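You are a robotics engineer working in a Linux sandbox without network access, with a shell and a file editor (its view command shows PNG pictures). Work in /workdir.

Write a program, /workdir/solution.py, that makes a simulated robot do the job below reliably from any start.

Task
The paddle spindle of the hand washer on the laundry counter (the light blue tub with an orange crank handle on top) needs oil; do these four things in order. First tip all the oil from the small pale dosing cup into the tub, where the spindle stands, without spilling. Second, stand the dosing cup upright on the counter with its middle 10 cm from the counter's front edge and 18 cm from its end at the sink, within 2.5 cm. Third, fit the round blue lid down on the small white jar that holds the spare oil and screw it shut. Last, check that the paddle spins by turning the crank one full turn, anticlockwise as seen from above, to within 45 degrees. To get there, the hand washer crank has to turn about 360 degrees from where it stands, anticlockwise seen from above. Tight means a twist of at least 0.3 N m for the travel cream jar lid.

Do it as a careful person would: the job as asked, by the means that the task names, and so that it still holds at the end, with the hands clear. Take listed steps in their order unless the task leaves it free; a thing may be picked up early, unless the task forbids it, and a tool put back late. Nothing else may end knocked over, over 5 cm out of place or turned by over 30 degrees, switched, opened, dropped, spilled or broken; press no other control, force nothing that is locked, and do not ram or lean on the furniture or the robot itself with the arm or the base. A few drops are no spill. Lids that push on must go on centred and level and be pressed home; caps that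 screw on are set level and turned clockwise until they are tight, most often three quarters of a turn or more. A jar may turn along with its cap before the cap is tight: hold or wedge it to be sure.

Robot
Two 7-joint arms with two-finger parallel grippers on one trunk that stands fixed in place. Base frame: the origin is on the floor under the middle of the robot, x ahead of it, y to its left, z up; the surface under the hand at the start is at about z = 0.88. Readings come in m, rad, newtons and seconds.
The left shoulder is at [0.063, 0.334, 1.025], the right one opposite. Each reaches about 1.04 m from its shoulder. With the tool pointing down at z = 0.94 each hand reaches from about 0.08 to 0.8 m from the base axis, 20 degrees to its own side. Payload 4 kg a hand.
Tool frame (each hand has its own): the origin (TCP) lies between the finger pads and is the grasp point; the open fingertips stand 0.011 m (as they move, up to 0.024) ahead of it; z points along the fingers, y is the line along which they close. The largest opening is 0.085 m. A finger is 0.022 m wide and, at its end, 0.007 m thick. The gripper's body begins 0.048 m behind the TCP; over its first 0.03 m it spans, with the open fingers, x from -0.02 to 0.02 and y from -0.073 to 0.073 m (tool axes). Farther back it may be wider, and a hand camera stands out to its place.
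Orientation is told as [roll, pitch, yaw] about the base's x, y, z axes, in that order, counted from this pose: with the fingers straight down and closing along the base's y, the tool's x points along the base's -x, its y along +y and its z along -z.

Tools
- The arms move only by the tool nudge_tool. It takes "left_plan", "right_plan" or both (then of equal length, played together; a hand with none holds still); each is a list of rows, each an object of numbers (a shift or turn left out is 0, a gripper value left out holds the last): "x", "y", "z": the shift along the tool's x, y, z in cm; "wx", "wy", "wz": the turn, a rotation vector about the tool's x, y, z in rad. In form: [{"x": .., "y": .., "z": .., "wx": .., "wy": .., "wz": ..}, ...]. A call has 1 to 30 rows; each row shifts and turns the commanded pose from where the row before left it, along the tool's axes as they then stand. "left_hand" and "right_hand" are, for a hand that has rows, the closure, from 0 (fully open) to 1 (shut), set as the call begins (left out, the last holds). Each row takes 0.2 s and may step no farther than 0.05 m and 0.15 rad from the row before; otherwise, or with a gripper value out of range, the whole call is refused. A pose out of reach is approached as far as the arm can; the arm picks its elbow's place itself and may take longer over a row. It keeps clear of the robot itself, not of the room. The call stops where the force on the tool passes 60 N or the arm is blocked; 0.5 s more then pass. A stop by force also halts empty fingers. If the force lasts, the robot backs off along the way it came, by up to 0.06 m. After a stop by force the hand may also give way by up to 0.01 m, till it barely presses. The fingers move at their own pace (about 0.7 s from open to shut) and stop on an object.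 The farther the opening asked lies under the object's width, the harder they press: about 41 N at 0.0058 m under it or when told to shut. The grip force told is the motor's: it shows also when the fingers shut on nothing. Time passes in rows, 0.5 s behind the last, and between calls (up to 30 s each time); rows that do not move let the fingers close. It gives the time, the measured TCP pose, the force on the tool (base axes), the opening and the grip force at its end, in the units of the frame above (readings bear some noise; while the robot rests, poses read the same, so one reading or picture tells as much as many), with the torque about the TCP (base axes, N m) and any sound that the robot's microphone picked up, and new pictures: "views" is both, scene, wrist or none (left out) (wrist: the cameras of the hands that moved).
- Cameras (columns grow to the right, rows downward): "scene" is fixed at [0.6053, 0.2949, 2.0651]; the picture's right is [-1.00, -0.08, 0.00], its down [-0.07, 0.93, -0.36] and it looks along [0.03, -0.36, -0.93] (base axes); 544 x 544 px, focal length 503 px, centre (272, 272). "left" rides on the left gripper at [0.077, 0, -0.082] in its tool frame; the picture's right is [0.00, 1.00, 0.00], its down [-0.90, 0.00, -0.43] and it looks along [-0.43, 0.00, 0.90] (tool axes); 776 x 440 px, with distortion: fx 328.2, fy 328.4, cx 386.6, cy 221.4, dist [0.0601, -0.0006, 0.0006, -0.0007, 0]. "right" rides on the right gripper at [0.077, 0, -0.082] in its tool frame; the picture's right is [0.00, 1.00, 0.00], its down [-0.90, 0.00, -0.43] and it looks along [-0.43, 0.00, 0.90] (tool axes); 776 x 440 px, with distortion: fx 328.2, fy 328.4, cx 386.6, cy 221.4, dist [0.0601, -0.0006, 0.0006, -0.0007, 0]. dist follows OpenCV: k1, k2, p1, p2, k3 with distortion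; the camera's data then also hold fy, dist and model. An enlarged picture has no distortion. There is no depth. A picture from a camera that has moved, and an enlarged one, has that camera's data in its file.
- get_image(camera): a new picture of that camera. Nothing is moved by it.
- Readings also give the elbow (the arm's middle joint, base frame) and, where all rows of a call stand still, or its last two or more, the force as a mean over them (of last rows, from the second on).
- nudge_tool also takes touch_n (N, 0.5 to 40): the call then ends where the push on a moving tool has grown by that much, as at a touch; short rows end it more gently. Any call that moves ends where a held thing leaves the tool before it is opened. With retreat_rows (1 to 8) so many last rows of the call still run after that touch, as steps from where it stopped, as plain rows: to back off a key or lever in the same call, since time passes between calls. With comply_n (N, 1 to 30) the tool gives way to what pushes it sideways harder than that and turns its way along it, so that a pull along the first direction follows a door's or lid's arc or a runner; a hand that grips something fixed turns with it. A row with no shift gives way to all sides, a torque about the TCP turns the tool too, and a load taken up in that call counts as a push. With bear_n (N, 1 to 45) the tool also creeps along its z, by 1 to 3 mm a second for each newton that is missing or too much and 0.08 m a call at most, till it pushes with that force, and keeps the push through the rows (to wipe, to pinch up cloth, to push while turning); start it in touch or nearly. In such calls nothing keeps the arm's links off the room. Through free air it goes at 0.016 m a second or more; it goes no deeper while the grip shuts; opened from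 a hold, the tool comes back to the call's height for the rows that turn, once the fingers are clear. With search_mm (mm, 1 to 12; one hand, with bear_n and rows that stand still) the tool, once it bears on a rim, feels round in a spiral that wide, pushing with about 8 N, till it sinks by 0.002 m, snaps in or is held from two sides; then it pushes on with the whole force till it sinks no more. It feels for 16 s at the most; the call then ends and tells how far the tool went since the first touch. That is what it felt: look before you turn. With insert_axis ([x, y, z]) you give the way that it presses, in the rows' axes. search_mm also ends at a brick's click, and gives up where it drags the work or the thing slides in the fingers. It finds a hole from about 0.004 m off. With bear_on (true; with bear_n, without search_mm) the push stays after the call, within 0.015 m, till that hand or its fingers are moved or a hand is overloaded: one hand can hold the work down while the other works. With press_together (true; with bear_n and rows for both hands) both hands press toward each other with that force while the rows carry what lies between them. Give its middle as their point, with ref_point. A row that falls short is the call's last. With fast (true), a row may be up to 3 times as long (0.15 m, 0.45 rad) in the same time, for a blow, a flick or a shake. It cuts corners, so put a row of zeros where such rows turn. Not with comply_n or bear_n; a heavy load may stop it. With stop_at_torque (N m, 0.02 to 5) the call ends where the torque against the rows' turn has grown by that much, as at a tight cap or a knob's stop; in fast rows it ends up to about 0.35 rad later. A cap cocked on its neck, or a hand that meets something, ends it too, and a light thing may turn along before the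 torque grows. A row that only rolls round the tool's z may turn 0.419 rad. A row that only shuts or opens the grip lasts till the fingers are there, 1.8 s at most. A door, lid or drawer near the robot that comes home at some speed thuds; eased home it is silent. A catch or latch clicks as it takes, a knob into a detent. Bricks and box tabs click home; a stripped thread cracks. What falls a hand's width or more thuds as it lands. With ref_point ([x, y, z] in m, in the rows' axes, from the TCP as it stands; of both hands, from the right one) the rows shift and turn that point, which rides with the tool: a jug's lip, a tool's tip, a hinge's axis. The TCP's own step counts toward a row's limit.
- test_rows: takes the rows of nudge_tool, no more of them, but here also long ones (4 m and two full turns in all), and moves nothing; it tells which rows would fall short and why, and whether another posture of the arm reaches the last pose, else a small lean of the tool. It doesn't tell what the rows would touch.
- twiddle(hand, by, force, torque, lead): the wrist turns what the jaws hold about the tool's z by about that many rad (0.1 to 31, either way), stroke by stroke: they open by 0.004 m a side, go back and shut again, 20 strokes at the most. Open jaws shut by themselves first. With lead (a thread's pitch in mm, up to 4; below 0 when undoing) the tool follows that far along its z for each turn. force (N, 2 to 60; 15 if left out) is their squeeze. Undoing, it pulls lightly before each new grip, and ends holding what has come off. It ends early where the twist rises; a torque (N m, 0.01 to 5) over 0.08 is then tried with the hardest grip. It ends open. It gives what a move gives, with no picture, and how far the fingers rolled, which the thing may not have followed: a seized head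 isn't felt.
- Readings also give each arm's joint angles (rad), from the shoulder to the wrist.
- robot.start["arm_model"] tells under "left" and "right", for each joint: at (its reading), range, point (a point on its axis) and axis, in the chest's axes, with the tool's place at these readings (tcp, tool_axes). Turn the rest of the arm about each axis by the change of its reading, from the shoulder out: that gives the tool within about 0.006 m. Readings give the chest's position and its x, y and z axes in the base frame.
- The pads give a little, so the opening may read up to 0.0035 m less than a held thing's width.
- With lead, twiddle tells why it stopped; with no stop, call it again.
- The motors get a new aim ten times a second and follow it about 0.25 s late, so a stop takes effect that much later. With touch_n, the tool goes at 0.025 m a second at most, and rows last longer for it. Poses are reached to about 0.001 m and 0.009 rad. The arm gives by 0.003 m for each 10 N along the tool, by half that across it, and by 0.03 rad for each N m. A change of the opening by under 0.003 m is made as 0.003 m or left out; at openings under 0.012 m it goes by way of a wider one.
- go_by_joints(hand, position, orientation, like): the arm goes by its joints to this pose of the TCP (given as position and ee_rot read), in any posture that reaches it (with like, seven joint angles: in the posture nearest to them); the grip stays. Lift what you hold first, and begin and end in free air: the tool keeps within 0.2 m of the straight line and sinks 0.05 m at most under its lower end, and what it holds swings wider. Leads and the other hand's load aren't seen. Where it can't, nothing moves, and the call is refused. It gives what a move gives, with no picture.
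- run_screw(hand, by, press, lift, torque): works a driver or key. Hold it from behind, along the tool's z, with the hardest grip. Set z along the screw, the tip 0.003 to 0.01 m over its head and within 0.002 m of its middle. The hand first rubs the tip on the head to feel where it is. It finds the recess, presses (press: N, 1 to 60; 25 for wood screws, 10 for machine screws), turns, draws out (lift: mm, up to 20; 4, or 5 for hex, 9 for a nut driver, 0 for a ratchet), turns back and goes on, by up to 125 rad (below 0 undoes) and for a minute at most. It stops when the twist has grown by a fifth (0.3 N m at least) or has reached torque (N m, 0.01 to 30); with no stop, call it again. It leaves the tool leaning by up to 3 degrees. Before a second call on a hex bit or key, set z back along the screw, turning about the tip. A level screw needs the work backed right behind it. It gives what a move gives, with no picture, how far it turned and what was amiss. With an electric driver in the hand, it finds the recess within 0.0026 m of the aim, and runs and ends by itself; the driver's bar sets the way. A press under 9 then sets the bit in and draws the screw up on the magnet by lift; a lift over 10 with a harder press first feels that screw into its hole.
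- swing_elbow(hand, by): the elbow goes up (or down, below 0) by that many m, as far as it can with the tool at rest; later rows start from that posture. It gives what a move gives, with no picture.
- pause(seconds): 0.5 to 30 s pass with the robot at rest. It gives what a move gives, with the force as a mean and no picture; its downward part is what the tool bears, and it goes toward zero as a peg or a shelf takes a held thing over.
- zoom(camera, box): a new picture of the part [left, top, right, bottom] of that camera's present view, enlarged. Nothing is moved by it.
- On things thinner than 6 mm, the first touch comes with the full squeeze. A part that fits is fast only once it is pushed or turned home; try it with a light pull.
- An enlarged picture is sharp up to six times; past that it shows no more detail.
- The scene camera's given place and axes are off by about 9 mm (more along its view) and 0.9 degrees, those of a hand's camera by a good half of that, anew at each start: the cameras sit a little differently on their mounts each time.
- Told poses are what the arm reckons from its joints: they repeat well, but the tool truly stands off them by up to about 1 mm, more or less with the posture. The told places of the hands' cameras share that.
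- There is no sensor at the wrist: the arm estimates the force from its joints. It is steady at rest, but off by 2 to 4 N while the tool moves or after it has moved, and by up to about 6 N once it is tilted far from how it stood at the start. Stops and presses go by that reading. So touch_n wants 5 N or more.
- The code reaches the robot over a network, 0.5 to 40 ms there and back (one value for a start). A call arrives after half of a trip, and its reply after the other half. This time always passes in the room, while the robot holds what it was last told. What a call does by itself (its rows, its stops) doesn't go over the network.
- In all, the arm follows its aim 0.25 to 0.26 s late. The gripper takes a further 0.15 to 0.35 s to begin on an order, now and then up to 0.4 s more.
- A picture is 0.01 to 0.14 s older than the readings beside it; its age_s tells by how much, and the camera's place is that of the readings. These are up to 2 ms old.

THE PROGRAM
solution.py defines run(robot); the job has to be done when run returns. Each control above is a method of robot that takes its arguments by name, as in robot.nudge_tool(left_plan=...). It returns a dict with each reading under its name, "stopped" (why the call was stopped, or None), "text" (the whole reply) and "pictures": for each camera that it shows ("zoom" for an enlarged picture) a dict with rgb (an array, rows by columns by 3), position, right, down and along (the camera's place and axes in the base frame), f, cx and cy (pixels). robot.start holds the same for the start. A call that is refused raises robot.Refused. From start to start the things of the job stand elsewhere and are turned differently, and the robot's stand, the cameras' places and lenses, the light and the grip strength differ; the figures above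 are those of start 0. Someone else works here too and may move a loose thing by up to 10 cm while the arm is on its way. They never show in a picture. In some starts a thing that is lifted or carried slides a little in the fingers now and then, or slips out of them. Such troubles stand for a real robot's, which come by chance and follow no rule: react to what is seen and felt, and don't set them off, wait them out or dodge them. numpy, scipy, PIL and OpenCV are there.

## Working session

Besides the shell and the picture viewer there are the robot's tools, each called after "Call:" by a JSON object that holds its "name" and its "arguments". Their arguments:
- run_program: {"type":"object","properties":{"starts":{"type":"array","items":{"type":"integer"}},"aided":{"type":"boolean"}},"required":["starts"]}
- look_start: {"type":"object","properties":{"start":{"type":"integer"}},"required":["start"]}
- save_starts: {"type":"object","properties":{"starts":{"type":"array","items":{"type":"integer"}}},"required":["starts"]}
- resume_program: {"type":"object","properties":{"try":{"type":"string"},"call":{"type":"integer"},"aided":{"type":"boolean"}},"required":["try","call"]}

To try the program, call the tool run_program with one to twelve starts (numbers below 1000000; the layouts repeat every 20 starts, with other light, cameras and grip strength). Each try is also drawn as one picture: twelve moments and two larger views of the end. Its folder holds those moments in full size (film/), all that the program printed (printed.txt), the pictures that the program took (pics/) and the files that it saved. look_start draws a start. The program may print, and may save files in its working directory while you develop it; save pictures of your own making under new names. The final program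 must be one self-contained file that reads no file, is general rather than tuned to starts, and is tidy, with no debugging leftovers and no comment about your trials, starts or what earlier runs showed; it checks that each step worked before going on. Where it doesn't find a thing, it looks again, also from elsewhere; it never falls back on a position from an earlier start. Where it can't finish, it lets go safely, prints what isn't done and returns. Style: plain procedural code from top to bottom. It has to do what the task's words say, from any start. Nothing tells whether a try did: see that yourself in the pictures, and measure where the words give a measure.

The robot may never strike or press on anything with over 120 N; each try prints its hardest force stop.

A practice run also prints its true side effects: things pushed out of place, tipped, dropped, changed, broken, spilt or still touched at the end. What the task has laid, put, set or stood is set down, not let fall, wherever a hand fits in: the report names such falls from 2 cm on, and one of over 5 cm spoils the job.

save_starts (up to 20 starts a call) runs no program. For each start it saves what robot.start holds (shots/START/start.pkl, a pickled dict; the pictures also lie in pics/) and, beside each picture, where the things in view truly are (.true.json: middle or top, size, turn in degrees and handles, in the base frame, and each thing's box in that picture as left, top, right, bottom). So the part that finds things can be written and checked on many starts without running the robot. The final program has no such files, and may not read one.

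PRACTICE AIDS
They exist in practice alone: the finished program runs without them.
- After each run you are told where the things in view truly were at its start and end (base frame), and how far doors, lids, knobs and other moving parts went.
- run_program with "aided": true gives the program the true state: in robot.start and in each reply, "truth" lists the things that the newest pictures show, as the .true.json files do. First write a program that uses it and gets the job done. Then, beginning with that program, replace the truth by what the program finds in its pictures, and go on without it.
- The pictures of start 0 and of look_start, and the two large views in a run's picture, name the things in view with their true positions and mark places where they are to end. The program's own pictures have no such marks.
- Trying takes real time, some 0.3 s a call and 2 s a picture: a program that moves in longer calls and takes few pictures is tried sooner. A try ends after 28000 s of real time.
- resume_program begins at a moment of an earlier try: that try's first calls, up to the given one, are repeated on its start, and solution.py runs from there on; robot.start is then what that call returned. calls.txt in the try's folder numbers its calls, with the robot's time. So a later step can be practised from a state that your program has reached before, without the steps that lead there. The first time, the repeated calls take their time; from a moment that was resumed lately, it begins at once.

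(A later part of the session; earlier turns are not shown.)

```bash
cd /workdir/dev; sed -n 620,900p main.py; cat wrap.py; cat show.sh
```

```text
def set_down(robot, place):
    """Lowers what the left hand holds until it stands at a place, lets go and rises."""
    (kind, lean), = HELD.items()
    height, _, roll, _ = GRASPS[kind]
    heading, _ = free_grip("left", at(place, height), (lean,), roll, 0.33, obstacles())
    R = aim(heading, lean, roll)
    travel(robot, "left", at(place, height + 0.02), R, lowest=height + 0.07)
    if not move(robot, {"left": [(at(place, height - 0.016), R)]}, step=0.002, touch_n=5):
        raise Stuck(f"the {kind} didn't meet the counter")
    release(robot, 0.085)
    PLACE[kind] = at(place, RIMS[kind][0])
    go(robot, "left", [(at(place, height + 0.07), R), (at(place, height + 0.09) - 0.04 * at(R[:, 0], 0), R)], step=0.02)


def take_off_cloth(robot, away):
    """Takes the cup from a cloth that may cling to its foot.

    The right fingers pin the cloth and the cup passes over them, which rolls the cloth off under its base.
    """
    side = np.sign(way(away)[0])
    finger = aim(away + 85 * side, 65)
    grip(robot, "right", 0)
    straighten(robot, "right")
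    take(robot, "cup", special=(0.917, away - 90 * side, 45))
    cup, R = pose("left")
    pin = at(cup, 0.895) - 0.065 * way(away) - 0.015 * finger[:, 2]
    waiting = pin + 0.1 * UP - 0.06 * way(away + 90 * side)
    travel(robot, "right", waiting, finger)
    go(robot, "right", [(pin + 0.015 * UP, finger)], step=0.02)
    move(robot, {"right": [(pin - 0.015 * UP, finger)]}, step=0.002, touch_n=8)
    move(robot, {"right": [(pose("right")[0] - 0.02 * UP, finger)]}, step=0.004)
    over = [(cup + up * UP - back * way(away), R) for up, back in ((0, 0), (0.022, 0.008), (0.04, 0.03), (0.054, 0.16))]
    for _ in range(4):
        clinging = move(robot, {"left": over[1:]}, step=0.005, touch_n=27) or np.dot(NOW["left_ft_force"], way(away)) > 8
        if not clinging:
            break
        move(robot, {"left": over[-2::-1]}, step=0.01)
    go(robot, "right", [(pin + 0.035 * UP, finger), (waiting, finger)], step=0.01)
    if clinging:
        raise Stuck("a cloth clings to the cup")
    travel(robot, "right", *station(*REST["right"]), lowest=1.1)
    grip(robot, "right", 0.085)


def pour_oil(robot):
    if PLACE["cloth"] is not None:
        take_off_cloth(robot, PLACE["cloth"])
    for _ in range(5):
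        if not HELD:
            take(robot, "cup")
        path = plan_pour()
        p, R = pose("left")
        outward = bearing(SHOULDER["left"], PLACE["tub"])
        side = np.sign(np.cross(p - SHOULDER["left"], R[:, 2])[2])
        above = at(SHOULDER["left"], 1.2) + 0.73 * way(outward), aim(outward + 20 * side, HELD["cup"])
        travel(robot, "left", *above, step=0.025)
        tub = find_ring(look(robot, "left", "right"), "tub", PLACE["tub"])
        if tub is None or apart(tub, PLACE["tub"]) > 0.012:
            travel(robot, "left", *station(0.42, 0.15, 1.2, -20, HELD["cup"], 0), step=0.025)
            look_at_washer(robot)
            go(robot, "right", [station(*REST["right"])])
            continue
        go(robot, "left", [(above[0], path[0][1])])
        NOW.update(robot.swing_elbow(hand="left", by=0.2))
        travel(robot, "left", *path[0], lowest=1.17, step=0.02)
        go(robot, "left", path[1:], step=0.01, turn=0.05)
        NOW.update(robot.pause(seconds=4))
        go(robot, "left", path[::-1])
        travel(robot, "left", above[0], path[0][1], lowest=1.17)
        if not oil_in_cup(*look(robot, "left")):
            return
    raise Stuck("oil is left in the cup")


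def stand_cup(robot):
    goal = PLACE["corner"] + 0.10 * way(PLACE["inward"]) + 0.18 * way(PLACE["inward"] + 90)
    for _ in range(4):
        try:
            if not HELD:
                take(robot, "cup")
            set_down(robot, goal)
        except Slipped as slip:
            print(f"Once more: {slip}.")
            continue
        still_there(robot, *look(robot, "left"), "cup")
        if apart(PLACE["cup"], goal) < 0.015:
            return
    raise Stuck("the cup doesn't stand at its place")


def held_lid(view):
    """From the TCP to the middle of the held lid's top; its size in the picture gives its depth."""
    centre, radius, fit = fit_ring(view, "lid", view["tcp"] - (GRASPS["lid"][0] - RIMS["lid"][0]) * UP)
    origin, _ = camera(view)
    return origin + (centre - origin) * RIMS["lid"][1] / radius - view["tcp"] if fit > 0.35 else None


def start_lid(robot):
    """Sets the held lid on the jar and runs it down the thread; tells whether it then sits there."""
    for _ in range(5):
        R = aim(bearing(SHOULDER["left"], PLACE["jar"]), 0, GRASPS["lid"][2])
        travel(robot, "left", at(PLACE["jar"], 0.98) - 0.06 * R[:, 0], R, lowest=0.97, step=0.03)
        view, = look(robot, "left")
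        if still_there(robot, view, "jar"):
            break
    else:
        raise Stuck("the jar keeps moving")
    lid = held_lid(view)
    if lid is None:
        set_down(robot, PLACE["lid"])
        return False
    seat = at(PLACE["jar"], SEATED_LID) - lid
    go(robot, "left", [(at(seat, 0.98), R), (seat + 0.014 * UP, R)], step=0.02)
    if not move(robot, {"left": [(seat - 0.006 * UP, R)]}, step=0.001, touch_n=6):
        return False
    send(robot, left_plan=[{}] * 4, bear_n=20)
    for _ in range(3):
        if send(robot, left_plan=[{"wz": 0.1}] * 13, bear_n=20, stop_at_torque=0.6, ref_point=(R.T @ lid).tolist()):
            break
    release(robot, 0.08)
    rise(robot, "left", 0.06)
    R = aim(bearing(SHOULDER["left"], PLACE["jar"]), 0, 40)
    go(robot, "left", [(at(PLACE["jar"], 1.02) - 0.04 * R[:, 0], R)])
    found = measure(*look(robot, "left"), "lid", PLACE["jar"], reach=0.02, top=SEATED_LID + 0.001)
    if found is None:
        return False
    PLACE.update(lid=found, jar=at(found, RIMS["jar"][0]))
    return True


def tighten_lid(robot):
    """The right hand holds the jar while the left, leaning out of its way, turns the lid tight."""
    jar = at(PLACE["jar"], 0)
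    heading, lean = free_grip("right", jar + 0.902 * UP, (62,), 0, 0.265, obstacles("jar", "lid"))
    hold, hold_axes = jar + 0.902 * UP - 0.008 * way(heading), aim(heading, lean)
    lead = np.clip(bearing(SHOULDER["left"], jar) + 135 - heading, -10, 30)
    R = aim(heading + 180 + lead, 30, 180)
    grasp = jar + 0.9255 * UP - 0.018 * R[:, 2]
    stroke = [swung(grasp, R, jar, -angle) for angle in np.arange(0, lead + 31, 2)]
    waiting = grasp + 0.08 * way(heading) + 0.1 * UP
    go(robot, "left", [(waiting, R)])
    straighten(robot, "right")
    travel(robot, "right", hold + 0.05 * UP, hold_axes)
    go(robot, "right", [(hold, hold_axes)], step=0.01)
    if abs(grip(robot, "right", 0) - 0.054) > 0.006:
        raise Stuck("the right hand didn't get hold of the jar")
    go(robot, "left", [(grasp - 0.04 * R[:, 2], R), (grasp, R)], step=0.015)
    tight, firm_strokes = False, 0
    for _ in range(12):
        if abs(grip(robot, "left", 0) - 0.058) > 0.004:
            break
        stopped = move(robot, {"left": stroke[1:]}, stop_at_torque=0.8)
        twist = NOW["left_moment"][2]
        grip(robot, "left", 0.075)
        firm_strokes += twist - NOW["left_moment"][2] > 0.3  # in a weak hold the jar slips before the stop
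        tight = "torque" in str(stopped) or firm_strokes > 1
        if stopped or tight:
            break
        go(robot, "left", stroke[::3][::-1])
    grip(robot, "left", 0.08)
    p, turned = pose("left")
    go(robot, "left", [(p - 0.05 * turned[:, 2], turned), (waiting, R)])
    travel(robot, "left", *station(*REST["left"]))
    grip(robot, "right", 0.085)
    rise(robot, "right", 0.1)
    if not tight:
        raise Stuck("the lid didn't come tight")
    if measure(*look(robot, "right"), "lid", jar, reach=0.02, top=SEATED_LID) is None:
        raise Stuck("the lid isn't seen on the jar")


def close_jar(robot):
    for _ in range(5):
        try:
            if not HELD:
                take(robot, "lid")
            if start_lid(robot):
                return tighten_lid(robot)
        except Slipped as slip:
            print(f"Once more: {slip}.")
    raise Stuck("the lid doesn't sit on the jar")


def turn_crank(robot):
    """The handle is fixed to the crank, so the hand turns with it, a quarter of a turn at a time."""
    grip(robot, "right", 0.06)
    straighten(robot, "right")
    look_at_washer(robot)
    start, turned = PLACE["crank"] - PLACE["bridge"], 0
    for _ in range(5):
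        tub, angle, outward = at(PLACE["tub"], 0), PLACE["crank"], bearing(SHOULDER["right"], PLACE["tub"])
        while turned < 358:
            off = (angle - outward + 50) % 90 - 50
            by = min(45 - off, 360 - turned)
            grasp, R = tub + CRANK_RADIUS * way(angle) + 1.13 * UP, aim(outward + off, 45)
            if pose("right")[0][2] > 1.16:
                go(robot, "right", [(grasp + 0.07 * UP, R)])
                if move(robot, {"right": [(grasp, R)]}, step=0.005, touch_n=8):
                    break
            else:
                go(robot, "right", [(grasp, R)])
            if abs(grip(robot, "right", 0) - 0.0235) > 0.005:
                break
            go(robot, "right", [swung(grasp, R, tub, part) for part in np.linspace(0, by, int(by / 4) + 2)[1:]])
            grip(robot, "right", 0.06)
            angle, turned = angle + by, turned + by
        grip(robot, "right", 0.06)
        rise(robot, "right", 0.08)
        look_at_washer(robot)
        turned += (PLACE["crank"] - PLACE["bridge"] - start - turned + 180) % 360 - 180
        if turned > 340:
            return
    raise Stuck(f"the crank turned by {turned:.0f} degrees only")


def let_go(robot):
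    """Puts back what is carried, opens both hands and lifts them clear."""
    try:
        if HELD:
            set_down(robot, PLACE[next(iter(HELD))])
    except (Stuck, robot.Refused) as trouble:
        print(f"Not put back: {trouble}.")
    HELD.clear()
    for hand in ("left", "right"):
        grip(robot, hand, 0.085)
        p, R = pose(hand)
        move(robot, {hand: [(at(p, max(p[2], 1.22)), R)]}, step=0.02)


def run(robot):
    for notes in (NOW, MOUNT, PLACE, HELD):
        notes.clear()
    NOW.update(robot.start)
    steps = [("pour the oil into the tub", pour_oil), ("stand the cup at its place", stand_cup),
             ("screw the lid on the jar", close_jar), ("turn the crank once", turn_crank)]
    try:
        survey(robot)
        while steps:
            steps[0][1](robot)
            print(f"Done: {steps.pop(0)[0]}.")
    except (Stuck, robot.Refused) as trouble:
        print(f"Stopped: {trouble}. Not done: {'; '.join(name for name, _ in steps)}.")
        let_go(robot)

# ================= development wrapper
import json as _json, inspect as _inspect, time as _time
_LOG = open("log.txt", "w"); _TRUTH = open("truth.jsonl", "w"); _T = {}; _CALLS = open("calls.jsonl", "w")
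np.set_printoptions(precision=4, suppress=True, linewidth=200)
def _log(*a): print(*a, file=_LOG, flush=True)
_STEPS = ("survey", "search", "look_at_washer", "take", "take_off_cloth", "set_down", "pour_oil", "stand_cup", "start_lid", "tighten_lid", "close_jar", "turn_crank", "let_go", "straighten", "experiment")
def _where():
    for f in _inspect.stack(0):
        if f.function in _STEPS: return f"{f.function}:{f.lineno}"
    return "?"
class _Robot:
    def __init__(self, robot): self._r = robot; self.start = robot.start; self.Refused = robot.Refused; self.n = 0; self._rec(robot.start, "start")
    def _rec(self, r, tag):
        for t in r.get("truth") or []:
            old = _T.get(t["name"])
            if old and "centre" in t and t["name"] not in ("hand washer crank",) and np.linalg.norm(np.array(t["centre"]) - old["centre"]) > 0.006: _log("   MOVED", t["name"], old["centre"], "->", t["centre"], t.get("tilt"))
            _T[t["name"]] = t
        if r.get("pictures"):
            _TRUTH.write(_json.dumps(dict(tag=tag, time=r.get("time"), truth=r.get("truth"), cams={k: list(map(float, v["position"])) for k, v in r["pictures"].items()},
                hands={h: [r[h + "_position"], r[h + "_ee_rot"], r[h + "_width"]] for h in ("left", "right")})) + "\n"); _TRUTH.flush()
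    def __getattr__(self, name):
        def call(**kw):
            r = getattr(self._r, name)(**kw); self.n += 1; tag = _where()
            if name in ("get_image", "zoom"): return r
            if name == "test_rows": _log(self.n, tag, "test_rows", r["text"][:150].replace("\n", " ")); return r
            _CALLS.write(_json.dumps(dict(name=name, tag=tag, kw=kw, r={k: v for k, v in r.items() if k not in ("pictures", "truth", "text")}), default=lambda a: np.asarray(a).tolist()) + "\n"); _CALLS.flush()
            ex = " | ".join(l for l in r["text"].split("\n") if not l.startswith(("time", "left_", "right_", "chest")) and "joints allow" not in l)
            opts = {k: (len(v) if k.endswith("plan") else np.round(v, 3).tolist() if not isinstance(v, str) else v) for k, v in kw.items()}
            for h in ("left", "right"):
                if h + "_plan" in kw or name != "nudge_tool":
                    _log(self.n, tag, h[0], f"t{r['time']}", r[h + "_position"], "q", str(np.round(r[h + "_joint angles"], 1).tolist()).replace(" ", ""), "F", r[h + "_ft_force"], "M", r[h + "_moment"], "w", r[h + "_width"], r[h + "_finger_force"], str(opts).replace("'", "").replace("_plan", ""), ex[:160])
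            self._rec(r, tag.split(":")[0])
            return r
        return call
_NAME = {"cup": "dosing cup", "jar": "travel cream jar", "lid": "travel cream jar lid", "tub": "hand washer crank"}
def _err(kind, p):
    t = _T.get(_NAME.get(kind))
    return "" if t is None or p is None else "ERR " + str(np.round((p[:2] - t.get("pivot", t["centre"])[:2]) * 1000, 1))
def _spy(name, fmt):
    f = globals()[name]
    def g(*a, **k):
        t0 = _time.time(); r = f(*a, **k)
        try: _log("  >", name, fmt(a, r), f"{_time.time() - t0:.1f}s")
        except Exception as e: _log("  >", name, "spy failed", e)
        return r
    globals()[name] = g
_spy("find_ring", lambda a, r: f"{a[1]} {r} {_err(a[1], r)}")
_spy("fit_ring", lambda a, r: f"{a[1]} {r[0]} r {r[1]:.4f} fit {r[2]:.2f} {_err(a[1], r[0])}")
_spy("calibrate", lambda a, r: f"{r} {MOUNT}")
_spy("tie_points", lambda a, r: len(r))
_spy("find_cloth", lambda a, r: r)
_spy("held_lid", lambda a, r: r)
_spy("oil_in_cup", lambda a, r: r)
_spy("free_grip", lambda a, r: f"{r[0]:.0f} off {r[0] - bearing(SHOULDER[a[0]], a[1]):.0f} lean {r[1]} clear {clearance(HAND, a[1], aim(*r, a[3]), a[5]):.3f}")
_spy("plan_pour", lambda a, r: [round(float(p[2]), 2) for p, _ in r[::2]])
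def _washer(a, r):
    k = _T.get("hand washer crank")
    return f"{r} crank {PLACE.get('crank')} bridge {PLACE.get('bridge')} " + (f"TRUE {bearing(k['pivot'], k['handles'][0]) % 360:.0f} {(_T['hand washer']['yaw'] + 90) % 360}" if k else "")
_spy("find_washer", _washer)
_spy("find_counter", lambda a, r: f"{r} {PLACE.get('corner')} {PLACE.get('inward')} " + (f"TRUE {np.array(_T['laundry counter']['top'][:2]) - [.148, .75]}" if "laundry counter" in _T else ""))
def _truth(robot, cam="scene"):
    return {t["name"]: t for t in robot.get_image(camera=cam)["truth"]}
_run = run
def run(robot):
    robot = _Robot(robot)
    try: (experiment if "experiment" in globals() else _run)(robot)
    except Exception:
        import traceback; t = traceback.format_exc(); _log(t); print("CRASH", t.strip().split("\n")[-1])
#!/bin/bash
# show.sh RUN [regex] : compact log
grep -E "${2:-.}" /workdir/runs/$1/log.txt | sed -E 's/ M \[[^]]*\]//; s/the commanded pose is now the measured one//; s/the force on the tool changed by as much as was asked/touch/; s/ 0\.[0-9]s$//' | cut -c1-${3:-200}
```

```bash
cd /workdir/dev; sed -i 's/finger = aim(away + 85 \* side, 65)/finger = aim(away + 75 * side, 65)/' main.py; cat main.py wrap.py > ../solution.py; cat x8.py | head -60
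```

```text
def experiment(robot):
    NOW.update(robot.start)
    h = -16
    p, R = pose("left"); p = at(p, 0.917)
    go(robot, "left", [(p, R)]); grip(robot, "left", 0)
    go(robot, "left", [(p + 0.02 * UP, R)], step=0.007)
    finger = aim(h + 76, 65)
    pin = at(p, 0.895) - 0.062 * way(h) - 0.018 * finger[:, 2]
    grip(robot, "right", 0)
    go(robot, "right", [station(0.45, -0.3, 1.25, 40, 40, 0), (pin + 0.1 * UP - 0.06 * way(h + 90), finger), (pin + 0.015 * UP, finger)])
    move(robot, {"right": [(pin - 0.015 * UP, finger)]}, step=0.002, touch_n=8)
    shift(robot, "right", -0.008 * UP, 3)
    move(robot, {"left": [(at(p, 0.959) - 0.025 * way(h), R), (at(p, 0.959) - 0.08 * way(h), R)]}, step=0.005)
    for k in range(9):
        shift(robot, "left", -0.008 * way(h), 2)
        state(robot, f"on {k} {NOW['right_ft_force']}")
        if np.linalg.norm(NOW["left_ft_force"]) > 30 or NOW["stopped"]: break
    shift(robot, "right", 0.02 * UP, 3)
```

Call:
{"name": "run_program", "arguments": {"starts": [28], "aided": true}}

```text
start 28: the program ran to its end; ended at 296 s after 121 calls; force stops 0; side effects: none; picture: runs/039_start28/film.png
truly, at the start (base frame, m): dosing cup middle [0.498, 0.119, 0.911], turned 109.0 degrees; hand washer middle [0.655, -0.18, 0.98], turned -29.0 degrees; laundry counter top [0.428, 0.43, 0.88], turned -90.0 degrees; travel cream jar middle [0.423, 0.375, 0.903], turned -86.0 degrees; hand washer crank middle [0.642, -0.203, 1.028], turned to 0.0 degrees (shut 0.0, open 360.0); blue sock middle [0.429, 0.136, 0.883], its own corners [[0.477, 0.21, 0.883], [0.419, 0.235, 0.883], [0.354, 0.065, 0.883], [0.414, 0.022, 0.883]], 100% lying open; scouring sponge middle [0.4, -0.27, 0.896]; travel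 cream jar lid middle [0.58, 0.11, 0.886], turned 90.0 degrees
truly, at the end (base frame, m): dosing cup middle [0.384, -0.14, 0.908], turned 136.0 degrees; hand washer middle [0.653, -0.18, 0.98], turned -29.0 degrees; laundry counter top [0.428, 0.43, 0.88], turned -90.0 degrees; travel cream jar middle [0.426, 0.376, 0.903], turned -97.0 degrees; hand washer crank middle [0.641, -0.204, 1.028], turned to 360.6 degrees (shut 0.0, open 360.0); travel cream jar lid middle [0.426, 0.376, 0.924], turned -161.0 degrees; red sock middle [0.536, 0.354, 0.883], its own corners [[0.557, 0.442, 0.883], [0.494, 0.444, 0.883], [0.486, 0.264, 0.883], [0.555, 0.239, 0.883]], 100% lying open; canvas shoe middle [0.7, 0.53, 0.943], turned 98.0 degrees; green flannel middle [0.437, 0.603, 0.883], its own corners [[0.575, 0.461, 0.886], [0.581, 0.72, 0.888], [0.317, 0.734, 0.883], [0.309, 0.474, 0.883]], 100% lying open; laundry soap bar middle [0.66, 0.22, 0.893], turned 90.0 degrees; blue sock middle [0.439, 0.13, 0.883], its own corners [[0.456, 0.217, 0.883], [0.393, 0.218, 0.883], [0.398, 0.036, 0.883], [0.47, 0.02, 0.883]], 100% lying open; scrubbing brush middle [0.78, 0.217, 0.922], turned 95.0 degrees; mould remover spray trigger middle [0.867, 0.05, 1.105], turned to -0.0 degrees (shut 0.0, open 20.0); scouring sponge middle [0.4, -0.27, 0.896]
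truly, parts that move: hand washer crank turns from 0 (shut) to 360 (open) degrees: 0 at the start, -0.1 to 360.6 on the way, 360.6 at the end; tap spout turns from 0 (shut) to 60 (open) degrees: 0 at the start, 0 to 0 on the way, 0 at the end; top middle laundry counter drawer slides from 0 (shut) to 380 (open) mm: 0 at the start, 0 to 0 on the way, 0 at the end; mould remover spray trigger turns from 0 (shut) to 20 (open) degrees: -0 at the start, -0 to -0 on the way, -0 at the end
Done: pour the oil into the tub.
Done: stand the cup at its place.
Done: screw the lid on the jar.
Done: turn the crank once.
```

View /workdir/runs/039_start28/film.png

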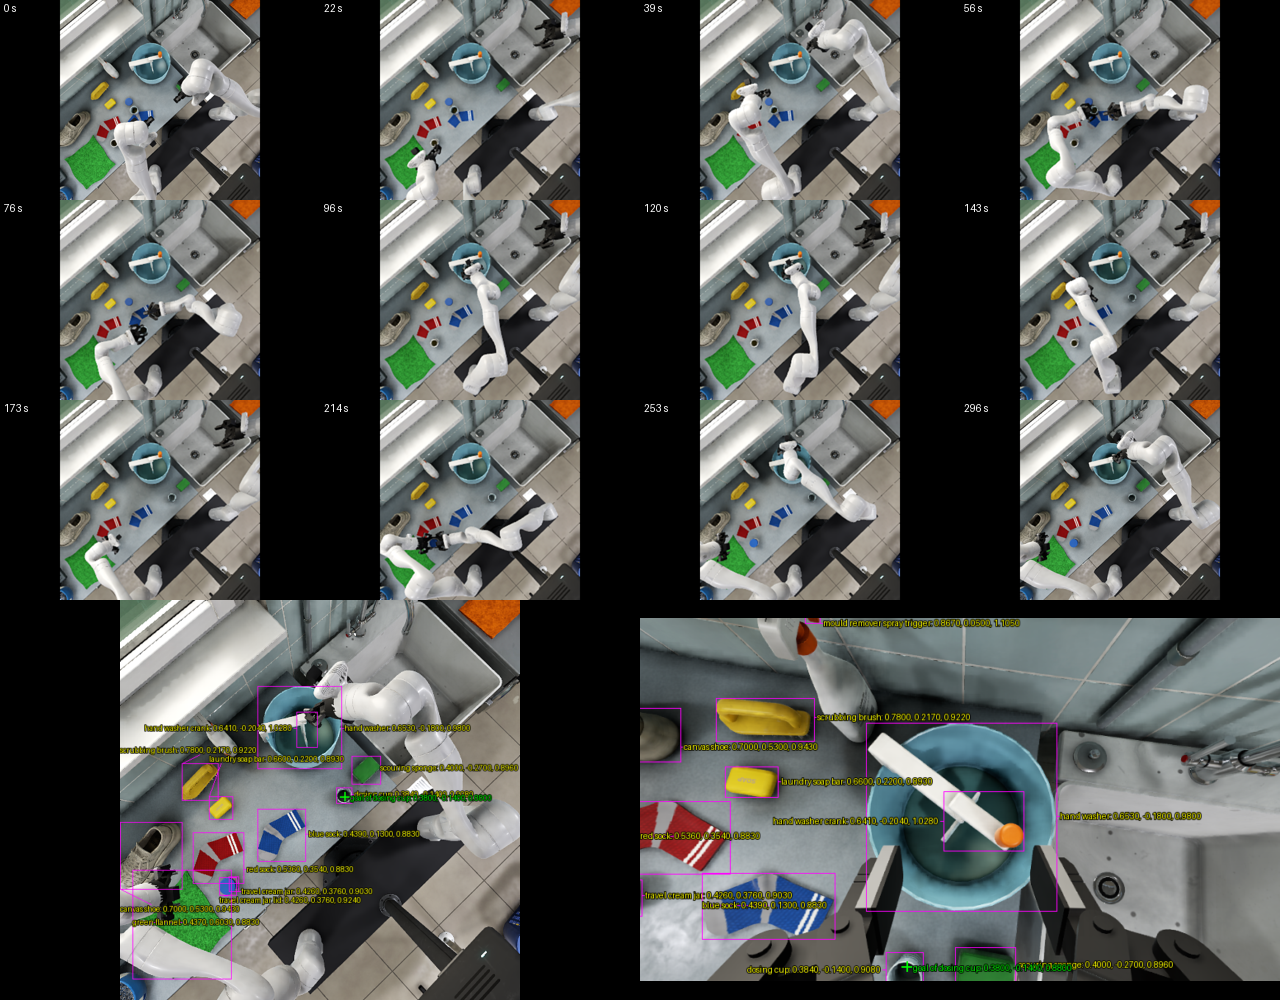

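```bash
cd /workdir/dev; ./show.sh 039_start28 'take|cloth|MOVED|pour_oil|oil_in' 230 | head -50
```

```text
  > find_cloth -15.452503946190632
12 take_off_cloth:642 r t23.3 [0.4505, -0.4989, 1.2512] q [1.3,-0.8,1.2,1.4,0.2,1.3,0.8] F [-2.0, -4.1, 1.0] w 0.0 20.4 {right: 1, right_hand: 1.0} 
17 take:600 l t38.8 [0.5801, 0.1003, 1.24] q [0.5,0.3,0.1,0.9,-0.1,1.5,0.1] F [-2.8, 2.1, 2.6] w 0.085 0.0 {left: 1, left_hand: 0.0} 
18 take:604 l t42.1 [0.5101, 0.1471, 1.007] q [-0.3,0.6,-0.4,1.5,-0.6,1.3,2.0] F [-0.5, 0.6, 1.1] w 0.085 0.1 {left: 14} 
19 take:605 l t43.3 [0.5104, 0.1469, 1.0063] q [-0.2,0.6,-0.2,1.5,-0.7,1.4,2.1] F [-0.6, 0.8, 1.6] w 0.085 0.0 {hand: left, by: 0.2} left hand out of reach, approached as far as the arm can: row 1
19 take:605 r t43.3 [0.5798, -0.2801, 1.2799] q [0.1,0.2,-0.0,1.0,-0.0,1.4,0.0] F [-0.2, -1.3, 2.3] w 0.0 20.2 {hand: left, by: 0.2} left hand out of reach, approached as far as the arm can: row 1
20 take:606 l t44.0 [0.5104, 0.1469, 1.0061] q [-0.2,0.6,-0.2,1.5,-0.7,1.4,2.1] F [-0.6, 0.8, 1.6] w 0.085 0.2 {left: 1, views: wrist} 
21 take:609 l t45.0 [0.5018, 0.1183, 0.9657] q [-0.1,0.6,-0.2,1.6,-0.7,1.2,2.1] F [-1.6, 1.7, 1.3] w 0.085 0.1 {left: 2} 
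22 take:610 l t45.7 [0.5016, 0.1181, 0.9653] q [-0.1,0.6,-0.2,1.6,-0.7,1.2,2.1] F [-1.9, 1.8, 1.1] w 0.085 0.1 {left: 1, left_hand: 0.0} 
23 take:611 l t48.2 [0.5023, 0.1183, 0.9177] q [-0.1,0.7,-0.2,1.6,-0.7,1.2,2.2] F [-1.0, 0.0, 2.2] w 0.085 0.1 {left: 10, touch_n: 10} 
24 take:612 l t49.0 [0.5022, 0.1183, 0.9178] q [-0.1,0.7,-0.2,1.6,-0.7,1.2,2.2] F [-1.0, 0.0, 2.2] w 0.085 0.0 {left: 1, views: wrist} 
25 take:613 l t50.9 [0.5022, 0.1184, 0.9179] q [-0.1,0.7,-0.2,1.6,-0.7,1.2,2.2] F [-1.2, 0.2, 2.2] w 0.0562 24.4 {left: 1, left_hand: 1.0} 
26 take_off_cloth:648 r t56.0 [0.4176, 0.0662, 1.0016] q [0.6,0.3,-0.0,2.4,-2.6,0.8,2.9] F [-3.5, -4.9, 2.2] w 0.0 19.8 {right: 18} 
27 take_off_cloth:649 r t57.8 [0.4331, 0.125, 0.9164] q [1.0,0.7,0.4,2.3,-2.7,1.1,2.8] F [-2.7, -3.5, 2.4] w 0.0 20.2 {right: 6} 
28 take_off_cloth:650 r t60.8 [0.4324, 0.1249, 0.9027] q [1.2,0.8,0.6,2.3,-2.7,1.2,2.7] F [-2.7, -3.6, 4.4] w 0.0 20.3 {right: 16, touch_n: 8} stopped in row 13 (right hand): touch; the commanded pose now lies on the row's line, a
29 take_off_cloth:651 r t62.6 [0.4328, 0.1258, 0.901] q [1.2,0.8,0.6,2.3,-2.7,1.2,2.7] F [-7.7, -9.9, 29.2] w 0.0 19.5 {right: 6} 
30 take_off_cloth:654 l t69.9 [0.3863, 0.1521, 0.9674] q [-0.3,0.4,-0.2,2.0,-0.7,1.2,2.3] F [0.3, 1.5, 0.8] w 0.0538 22.6 {left: 30, touch_n: 27} 
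   MOVED dosing cup [0.5, 0.118, 0.911] -> [0.388, 0.15, 0.952] 5
   MOVED blue sock [0.432, 0.135, 0.883] -> [0.439, 0.139, 0.883] None
31 take_off_cloth:654 l t72.8 [0.3493, 0.1612, 0.9734] q [-0.3,0.3,-0.2,2.1,-0.7,1.2,2.4] F [-1.3, 0.0, -1.3] w 0.0538 22.4 {left: 8, touch_n: 27} 
   MOVED dosing cup [0.388, 0.15, 0.952] -> [0.351, 0.159, 0.958] 5
32 take_off_cloth:658 r t75.9 [0.4203, 0.0634, 0.9851] q [1.2,0.4,0.7,2.4,-2.4,0.9,2.6] F [-2.4, -2.8, 1.7] w 0.0 20.9 {right: 13} 
   MOVED blue sock [0.439, 0.139, 0.883] -> [0.439, 0.13, 0.883] None
33 take_off_cloth:658 r t76.8 [0.4164, 0.0665, 1.0023] q [1.2,0.4,0.7,2.4,-2.4,0.9,2.6] F [-2.8, -4.3, 2.0] w 0.0 20.4 {right: 2} 
34 take_off_cloth:661 r t82.0 [0.4504, -0.4988, 1.2502] q [-0.1,0.2,1.1,1.4,-1.1,1.9,1.8] F [-2.8, -4.1, 3.3] w 0.0 20.0 {right: 23} 
35 take_off_cloth:662 r t83.7 [0.4502, -0.4989, 1.2502] q [-0.1,0.2,1.1,1.4,-1.1,1.9,1.8] F [-2.8, -4.1, 3.2] w 0.0846 0.0 {right: 1, right_hand: 0.0} 
36 pour_oil:676 l t89.3 [0.6091, -0.1504, 1.1994] q [0.6,0.5,0.0,0.9,-0.4,1.0,0.6] F [-1.7, 2.5, 0.7] w 0.0534 21.9 {left: 23} 
   MOVED dosing cup [0.352, 0.16, 0.957] -> [0.612, -0.151, 1.184] 6
37 pour_oil:677 l t90.1 [0.609, -0.1502, 1.1994] q [0.6,0.5,0.0,0.9,-0.4,1.0,0.6] F [-1.7, 2.5, 0.7] w 0.0534 22.1 {left: 1, right: 1, views: wrist} 
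37 pour_oil:677 r t90.1 [0.4501, -0.4989, 1.2503] q [-0.1,0.2,1.1,1.4,-1.1,1.9,1.8] F [-0.4, -2.4, 1.5] w 0.0846 0.1 {left: 1, right: 1, views: wrist} 
38 pour_oil:683 l t92.2 [0.6087, -0.151, 1.1999] q [1.2,0.6,0.6,0.9,0.1,1.1,-0.6] F [-1.3, 0.3, 4.5] w 0.0534 22.1 {left: 7} 
39 pour_oil:684 l t93.6 [0.6089, -0.151, 1.1997] q [1.1,0.6,0.6,0.8,0.1,1.1,-0.6] F [-1.2, 0.1, 4.1] w 0.0534 22.2 {hand: left, by: 0.2} left hand out of reach, approached as far as the arm can: row 1
39 pour_oil:684 r t93.6 [0.4501, -0.4988, 1.2504] q [-0.1,0.2,1.1,1.4,-1.1,1.9,1.8] F [-2.7, -3.7, 1.0] w 0.0846 0.1 {hand: left, by: 0.2} left hand out of reach, approached as far as the arm can: row 1
40 pour_oil:685 l t96.3 [0.6044, -0.1335, 1.1254] q [1.2,0.6,0.6,1.2,0.1,0.8,-0.7] F [-0.9, 0.8, 3.2] w 0.0534 22.0 {left: 10} 
   MOVED dosing cup [0.61, -0.15, 1.185] -> [0.605, -0.132, 1.11] 6
41 pour_oil:686 l t102.8 [0.6271, -0.137, 1.1497] q [1.5,0.6,0.9,1.5,0.9,0.3,-0.3] F [-1.6, 2.0, 2.5] w 0.0534 21.6 {left: 30} 
   MOVED dosing cup [0.605, -0.132, 1.11] -> [0.639, -0.13, 1.144] 66
42 pour_oil:686 l t110.6 [0.6048, -0.1553, 1.1437] q [1.5,0.8,0.8,1.7,2.1,0.7,-0.5] F [-0.6, 2.7, 2.9] w 0.0534 22.0 {left: 30} 
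   MOVED dosing cup [0.639, -0.13, 1.144] -> [0.616, -0.153, 1.154] 130
43 pour_oil:687 l t115.1 [0.6049, -0.1551, 1.1441] q [1.5,0.8,0.8,1.7,2.1,0.7,-0.5] F [-0.6, 2.7, 2.9] w 0.0534 21.8 {seconds: 4} 
43 pour_oil:687 r t115.1 [0.4501, -0.4987, 1.2504] q [-0.1,0.2,1.1,1.4,-1.1,1.9,1.8] F [-1.8, -2.8, 2.7] w 0.0846 0.0 {seconds: 4} 
44 pour_oil:688 l t119.9 [0.6037, -0.134, 1.1259] q [1.0,0.6,0.3,1.1,0.4,0.9,-0.8] F [-2.0, -0.5, 2.1] w 0.0534 22.0 {left: 21} 
   MOVED dosing cup [0.617, -0.153, 1.154] -> [0.605, -0.133, 1.111] 6
45 pour_oil:689 l t122.3 [0.6095, -0.1495, 1.1997] q [1.0,0.6,0.2,0.8,0.4,1.1,-0.7] F [-2.8, 1.7, 1.2] w 0.0534 21.8 {left: 9} 
   MOVED dosing cup [0.605, -0.133, 1.111] -> [0.611, -0.148, 1.184] 5
46 pour_oil:690 l t123.1 [0.6095, -0.1495, 1.2] q [1.0,0.6,0.2,0.8,0.4,1.1,-0.7] F [-2.8, 1.7, 1.2] w 0.0534 21.4 {left: 1, views: wrist} 
  > oil_in_cup False
   MOVED dosing cup [0.611, -0.148, 1.185] -> [0.382, -0.142, 0.914] 5
54 take:600 l t137.9 [0.5805, 0.0998, 1.2393] q [0.4,0.3,0.1,0.9,-0.0,1.4,0.0] F [-1.2, 1.6, 0.4] w 0.085 0.0 {left: 1, left_hand: 0.0} 
55 take:604 l t142.6 [0.5883, 0.0721, 0.9921] q [0.7,0.7,0.4,1.0,-0.3,1.5,-2.1] F [-1.4, -0.1, 1.3] w 0.085 0.1 {left: 20} 
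```

Call:
{"name": "run_program", "arguments": {"starts": [29,35,59,48], "aided": true}}

```text
start 29: the program ran to its end; ended at 322 s after 130 calls; force stops 0; side effects: none; picture: runs/040_start29/film.png
truly, at the start (base frame, m): dosing cup middle [0.502, 0.068, 0.911], turned -159.0 degrees; hand washer middle [0.636, -0.259, 0.98], turned 92.0 degrees; laundry counter top [0.428, 0.38, 0.88], turned -90.0 degrees; travel cream jar middle [0.392, 0.233, 0.903], turned 114.0 degrees; hand washer crank middle [0.663, -0.258, 1.028], turned to -0.0 degrees (shut 0.0, open 360.0); blue sock middle [0.429, 0.085, 0.883], its own corners [[0.478, 0.159, 0.883], [0.42, 0.182, 0.883], [0.352, 0.019, 0.883], [0.409, -0.028, 0.883]], 100% lying open; scouring sponge middle [0.4, -0.32, 0.896]; travel cream jar lid middle [0.58, 0.06, 0.886], turned 90.0 degrees; red sock middle [0.536, 0.304, 0.883], its own corners [[0.557, 0.392, 0.883], [0.494, 0.394, 0.883], [0.486, 0.215, 0.883], [0.555, 0.189, 0.883]], 100% lying open
truly, at the end (base frame, m): dosing cup middle [0.381, -0.2, 0.908], turned -132.0 degrees; hand washer middle [0.698, -0.252, 0.98], turned 94.0 degrees; laundry counter top [0.428, 0.38, 0.88], turned -90.0 degrees; travel cream jar middle [0.395, 0.233, 0.903], turned 109.0 degrees; hand washer crank middle [0.724, -0.25, 1.028], turned to 358.9 degrees (shut 0.0, open 360.0); red sock middle [0.536, 0.304, 0.883], its own corners [[0.557, 0.392, 0.883], [0.494, 0.394, 0.883], [0.486, 0.215, 0.883], [0.555, 0.189, 0.883]], 100% lying open; green flannel middle [0.437, 0.553, 0.883], its own corners [[0.574, 0.411, 0.886], [0.581, 0.671, 0.888], [0.317, 0.685, 0.883], [0.309, 0.425, 0.883]], 100% lying open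; travel cream jar lid middle [0.395, 0.233, 0.924], turned -174.0 degrees; canvas shoe middle [0.7, 0.48, 0.943], turned 98.0 degrees; laundry soap bar middle [0.66, 0.17, 0.893], turned 90.0 degrees; mould remover spray trigger middle [0.867, 0.0, 1.105], turned to -0.0 degrees (shut 0.0, open 20.0); blue sock middle [0.445, 0.08, 0.883], its own corners [[0.469, 0.163, 0.883], [0.406, 0.171, 0.883], [0.396, -0.011, 0.883], [0.467, -0.032, 0.883]], 100% lying open
truly, parts that move: hand washer crank turns from 0 (shut) to 360 (open) degrees: -0 at the start, -0 to 358.9 on the way, 358.9 at the end; tap spout turns from 0 (shut) to 60 (open) degrees: 0 at the start, 0 to 0 on the way, 0 at the end; mould remover spray trigger turns from 0 (shut) to 20 (open) degrees: -0 at the start, -0 to -0 on the way, -0 at the end; hot tap turns from 0 (shut) to 85 (open) degrees: 0 at the start, 0 to 0 on the way, 0 at the end
Done: pour the oil into the tub.
Done: stand the cup at its place.
Done: screw the lid on the jar.
Done: turn the crank once.

start 35: the program ran to its end; ended at 182 s after 72 calls; force stops 0; side effects: dose cup tipped; spilled 7 ml, which were soaked up; sock blue was pushed out of place; picture: runs/040_start35/film.png
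truly, at the start (base frame, m): dosing cup middle [0.499, 0.162, 0.909], turned -49.0 degrees; hand washer middle [0.665, -0.163, 0.98], turned 166.0 degrees; laundry counter top [0.428, 0.43, 0.88], turned -90.0 degrees; travel cream jar middle [0.304, 0.348, 0.903], turned -17.0 degrees; hand washer crank middle [0.672, -0.137, 1.028], turned to 0.0 degrees (shut 0.0, open 360.0); scouring sponge middle [0.4, -0.27, 0.896]; blue sock middle [0.428, 0.135, 0.883], its own corners [[0.477, 0.21, 0.883], [0.419, 0.234, 0.883], [0.35, 0.068, 0.883], [0.407, 0.021, 0.883]], 100% lying open
truly, at the end (base frame, m): dosing cup middle [0.332, -0.129, 0.905], turned -98.0 degrees; hand washer middle [0.665, -0.163, 0.98], turned 166.0 degrees; laundry counter top [0.428, 0.43, 0.88], turned -90.0 degrees; travel cream jar middle [0.304, 0.348, 0.903], turned -17.0 degrees; hand washer crank middle [0.672, -0.137, 1.028], turned to 0.0 degrees (shut 0.0, open 360.0); tap spout middle [0.754, -0.65, 1.13], turned to 0.0 degrees (shut 0.0, open 60.0); red sock middle [0.536, 0.354, 0.883], its own corners [[0.557, 0.442, 0.883], [0.494, 0.444, 0.883], [0.486, 0.265, 0.883], [0.555, 0.239, 0.883]], 100% lying open; scouring sponge middle [0.4, -0.27, 0.896]; green flannel middle [0.437, 0.603, 0.883], its own corners [[0.574, 0.461, 0.886], [0.581, 0.721, 0.888], [0.317, 0.735, 0.883], [0.309, 0.475, 0.883]], 100% lying open
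truly, parts that move: hand washer crank turns from 0 (shut) to 360 (open) degrees: 0 at the start, 0 to 0 on the way, 0 at the end; tap spout turns from 0 (shut) to 60 (open) degrees: 0 at the start, 0 to 0 on the way, 0 at the end; top middle laundry counter drawer slides from 0 (shut) to 380 (open) mm: 0 at the start, 0 to 0 on the way, 0 at the end
Done: pour the oil into the tub.
Stopped: the cup isn't to be seen. Not done: stand the cup at its place; screw the lid on the jar; turn the crank once.

start 59: the program ran to its end; ended at 301 s after 125 calls; force stops 0; side effects: none; picture: runs/040_start59/film.png
truly, at the start (base frame, m): dosing cup middle [0.455, 0.09, 0.908], turned 13.0 degrees; hand washer middle [0.546, -0.204, 0.98], turned 92.0 degrees; laundry counter top [0.378, 0.43, 0.88], turned -90.0 degrees; travel cream jar middle [0.266, 0.291, 0.903], turned 135.0 degrees; hand washer crank middle [0.573, -0.203, 1.028], turned to 0.0 degrees (shut 0.0, open 360.0); scouring sponge middle [0.35, -0.27, 0.896]; blue sock middle [0.378, 0.135, 0.883], its own corners [[0.428, 0.211, 0.883], [0.369, 0.234, 0.883], [0.3, 0.068, 0.883], [0.356, 0.021, 0.883]], 100% lying open; travel cream jar lid middle [0.53, 0.11, 0.886], turned 90.0 degrees
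truly, at the end (base frame, m): dosing cup middle [0.33, -0.139, 0.908], turned 30.0 degrees; hand washer middle [0.547, -0.204, 0.98], turned 93.0 degrees; laundry counter top [0.378, 0.43, 0.88], turned -90.0 degrees; travel cream jar middle [0.268, 0.288, 0.903], turned 128.0 degrees; hand washer crank middle [0.574, -0.202, 1.028], turned to 359.5 degrees (shut 0.0, open 360.0); red sock middle [0.486, 0.354, 0.883], its own corners [[0.507, 0.442, 0.883], [0.444, 0.444, 0.883], [0.436, 0.264, 0.883], [0.505, 0.239, 0.883]], 100% lying open; canvas shoe middle [0.65, 0.53, 0.943], turned 98.0 degrees; green flannel middle [0.387, 0.603, 0.883], its own corners [[0.525, 0.461, 0.886], [0.531, 0.72, 0.888], [0.267, 0.734, 0.883], [0.259, 0.474, 0.883]], 100% lying open; laundry soap bar middle [0.61, 0.22, 0.893], turned 90.0 degrees; travel cream jar lid middle [0.268, 0.288, 0.924], turned -173.0 degrees; scrubbing brush middle [0.73, 0.217, 0.922], turned 95.0 degrees; blue sock middle [0.377, 0.135, 0.883], its own corners [[0.427, 0.211, 0.883], [0.369, 0.235, 0.883], [0.299, 0.069, 0.883], [0.356, 0.021, 0.883]], 100% lying open; scouring sponge middle [0.35, -0.27, 0.896]
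truly, parts that move: hand washer crank turns from 0 (shut) to 360 (open) degrees: 0 at the start, 0 to 359.6 on the way, 359.5 at the end; tap spout turns from 0 (shut) to 60 (open) degrees: 0 at the start, 0 to 0 on the way, 0 at the end; top middle laundry counter drawer slides from 0 (shut) to 380 (open) mm: 0 at the start, 0 to 0 on the way, 0 at the end
Done: pour the oil into the tub.
Done: stand the cup at its place.
Done: screw the lid on the jar.
Done: turn the crank once.

start 48: the program ran to its end; ended at 304 s after 124 calls; force stops 0; side effects: none; picture: runs/040_start48/film.png
truly, at the start (base frame, m): dosing cup middle [0.498, 0.119, 0.911], turned 109.0 degrees; hand washer middle [0.655, -0.18, 0.98], turned -29.0 degrees; laundry counter top [0.428, 0.43, 0.88], turned -90.0 degrees; travel cream jar middle [0.423, 0.375, 0.903], turned -86.0 degrees; hand washer crank middle [0.642, -0.203, 1.028], turned to 0.0 degrees (shut 0.0, open 360.0); scouring sponge middle [0.4, -0.27, 0.896]; blue sock middle [0.429, 0.136, 0.883], its own corners [[0.477, 0.21, 0.883], [0.419, 0.235, 0.883], [0.354, 0.065, 0.883], [0.414, 0.022, 0.883]], 100% lying open; travel cream jar lid middle [0.58, 0.11, 0.886], turned 90.0 degrees
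truly, at the end (base frame, m): dosing cup middle [0.38, -0.14, 0.908], turned 138.0 degrees; hand washer middle [0.656, -0.179, 0.98], turned -28.0 degrees; laundry counter top [0.428, 0.43, 0.88], turned -90.0 degrees; travel cream jar middle [0.423, 0.372, 0.903], turned -101.0 degrees; hand washer crank middle [0.643, -0.201, 1.028], turned to 357.7 degrees (shut 0.0, open 360.0); travel cream jar lid middle [0.423, 0.372, 0.924], turned -158.0 degrees; red sock middle [0.536, 0.354, 0.883], its own corners [[0.557, 0.442, 0.883], [0.494, 0.444, 0.883], [0.486, 0.264, 0.883], [0.555, 0.239, 0.883]], 100% lying open; canvas shoe middle [0.7, 0.53, 0.943], turned 98.0 degrees; green flannel middle [0.437, 0.603, 0.883], its own corners [[0.575, 0.461, 0.886], [0.581, 0.72, 0.888], [0.317, 0.734, 0.883], [0.309, 0.474, 0.883]], 100% lying open; laundry soap bar middle [0.66, 0.22, 0.893], turned 90.0 degrees; blue sock middle [0.439, 0.139, 0.883], its own corners [[0.467, 0.223, 0.884], [0.405, 0.233, 0.883], [0.385, 0.052, 0.883], [0.455, 0.025, 0.883]], 100% lying open; scrubbing brush middle [0.78, 0.217, 0.922], turned 95.0 degrees; scouring sponge middle [0.4, -0.27, 0.896]
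truly, parts that move: hand washer crank turns from 0 (shut) to 360 (open) degrees: 0 at the start, 0 to 357.7 on the way, 357.7 at the end; tap spout turns from 0 (shut) to 60 (open) degrees: 0 at the start, 0 to 0 on the way, 0 at the end; mould remover spray trigger turns from 0 (shut) to 20 (open) degrees: -0 at the start, -0 to -0 on the way, -0 at the end
Done: pour the oil into the tub.
Done: stand the cup at its place.
Done: screw the lid on the jar.
Done: turn the crank once.
```

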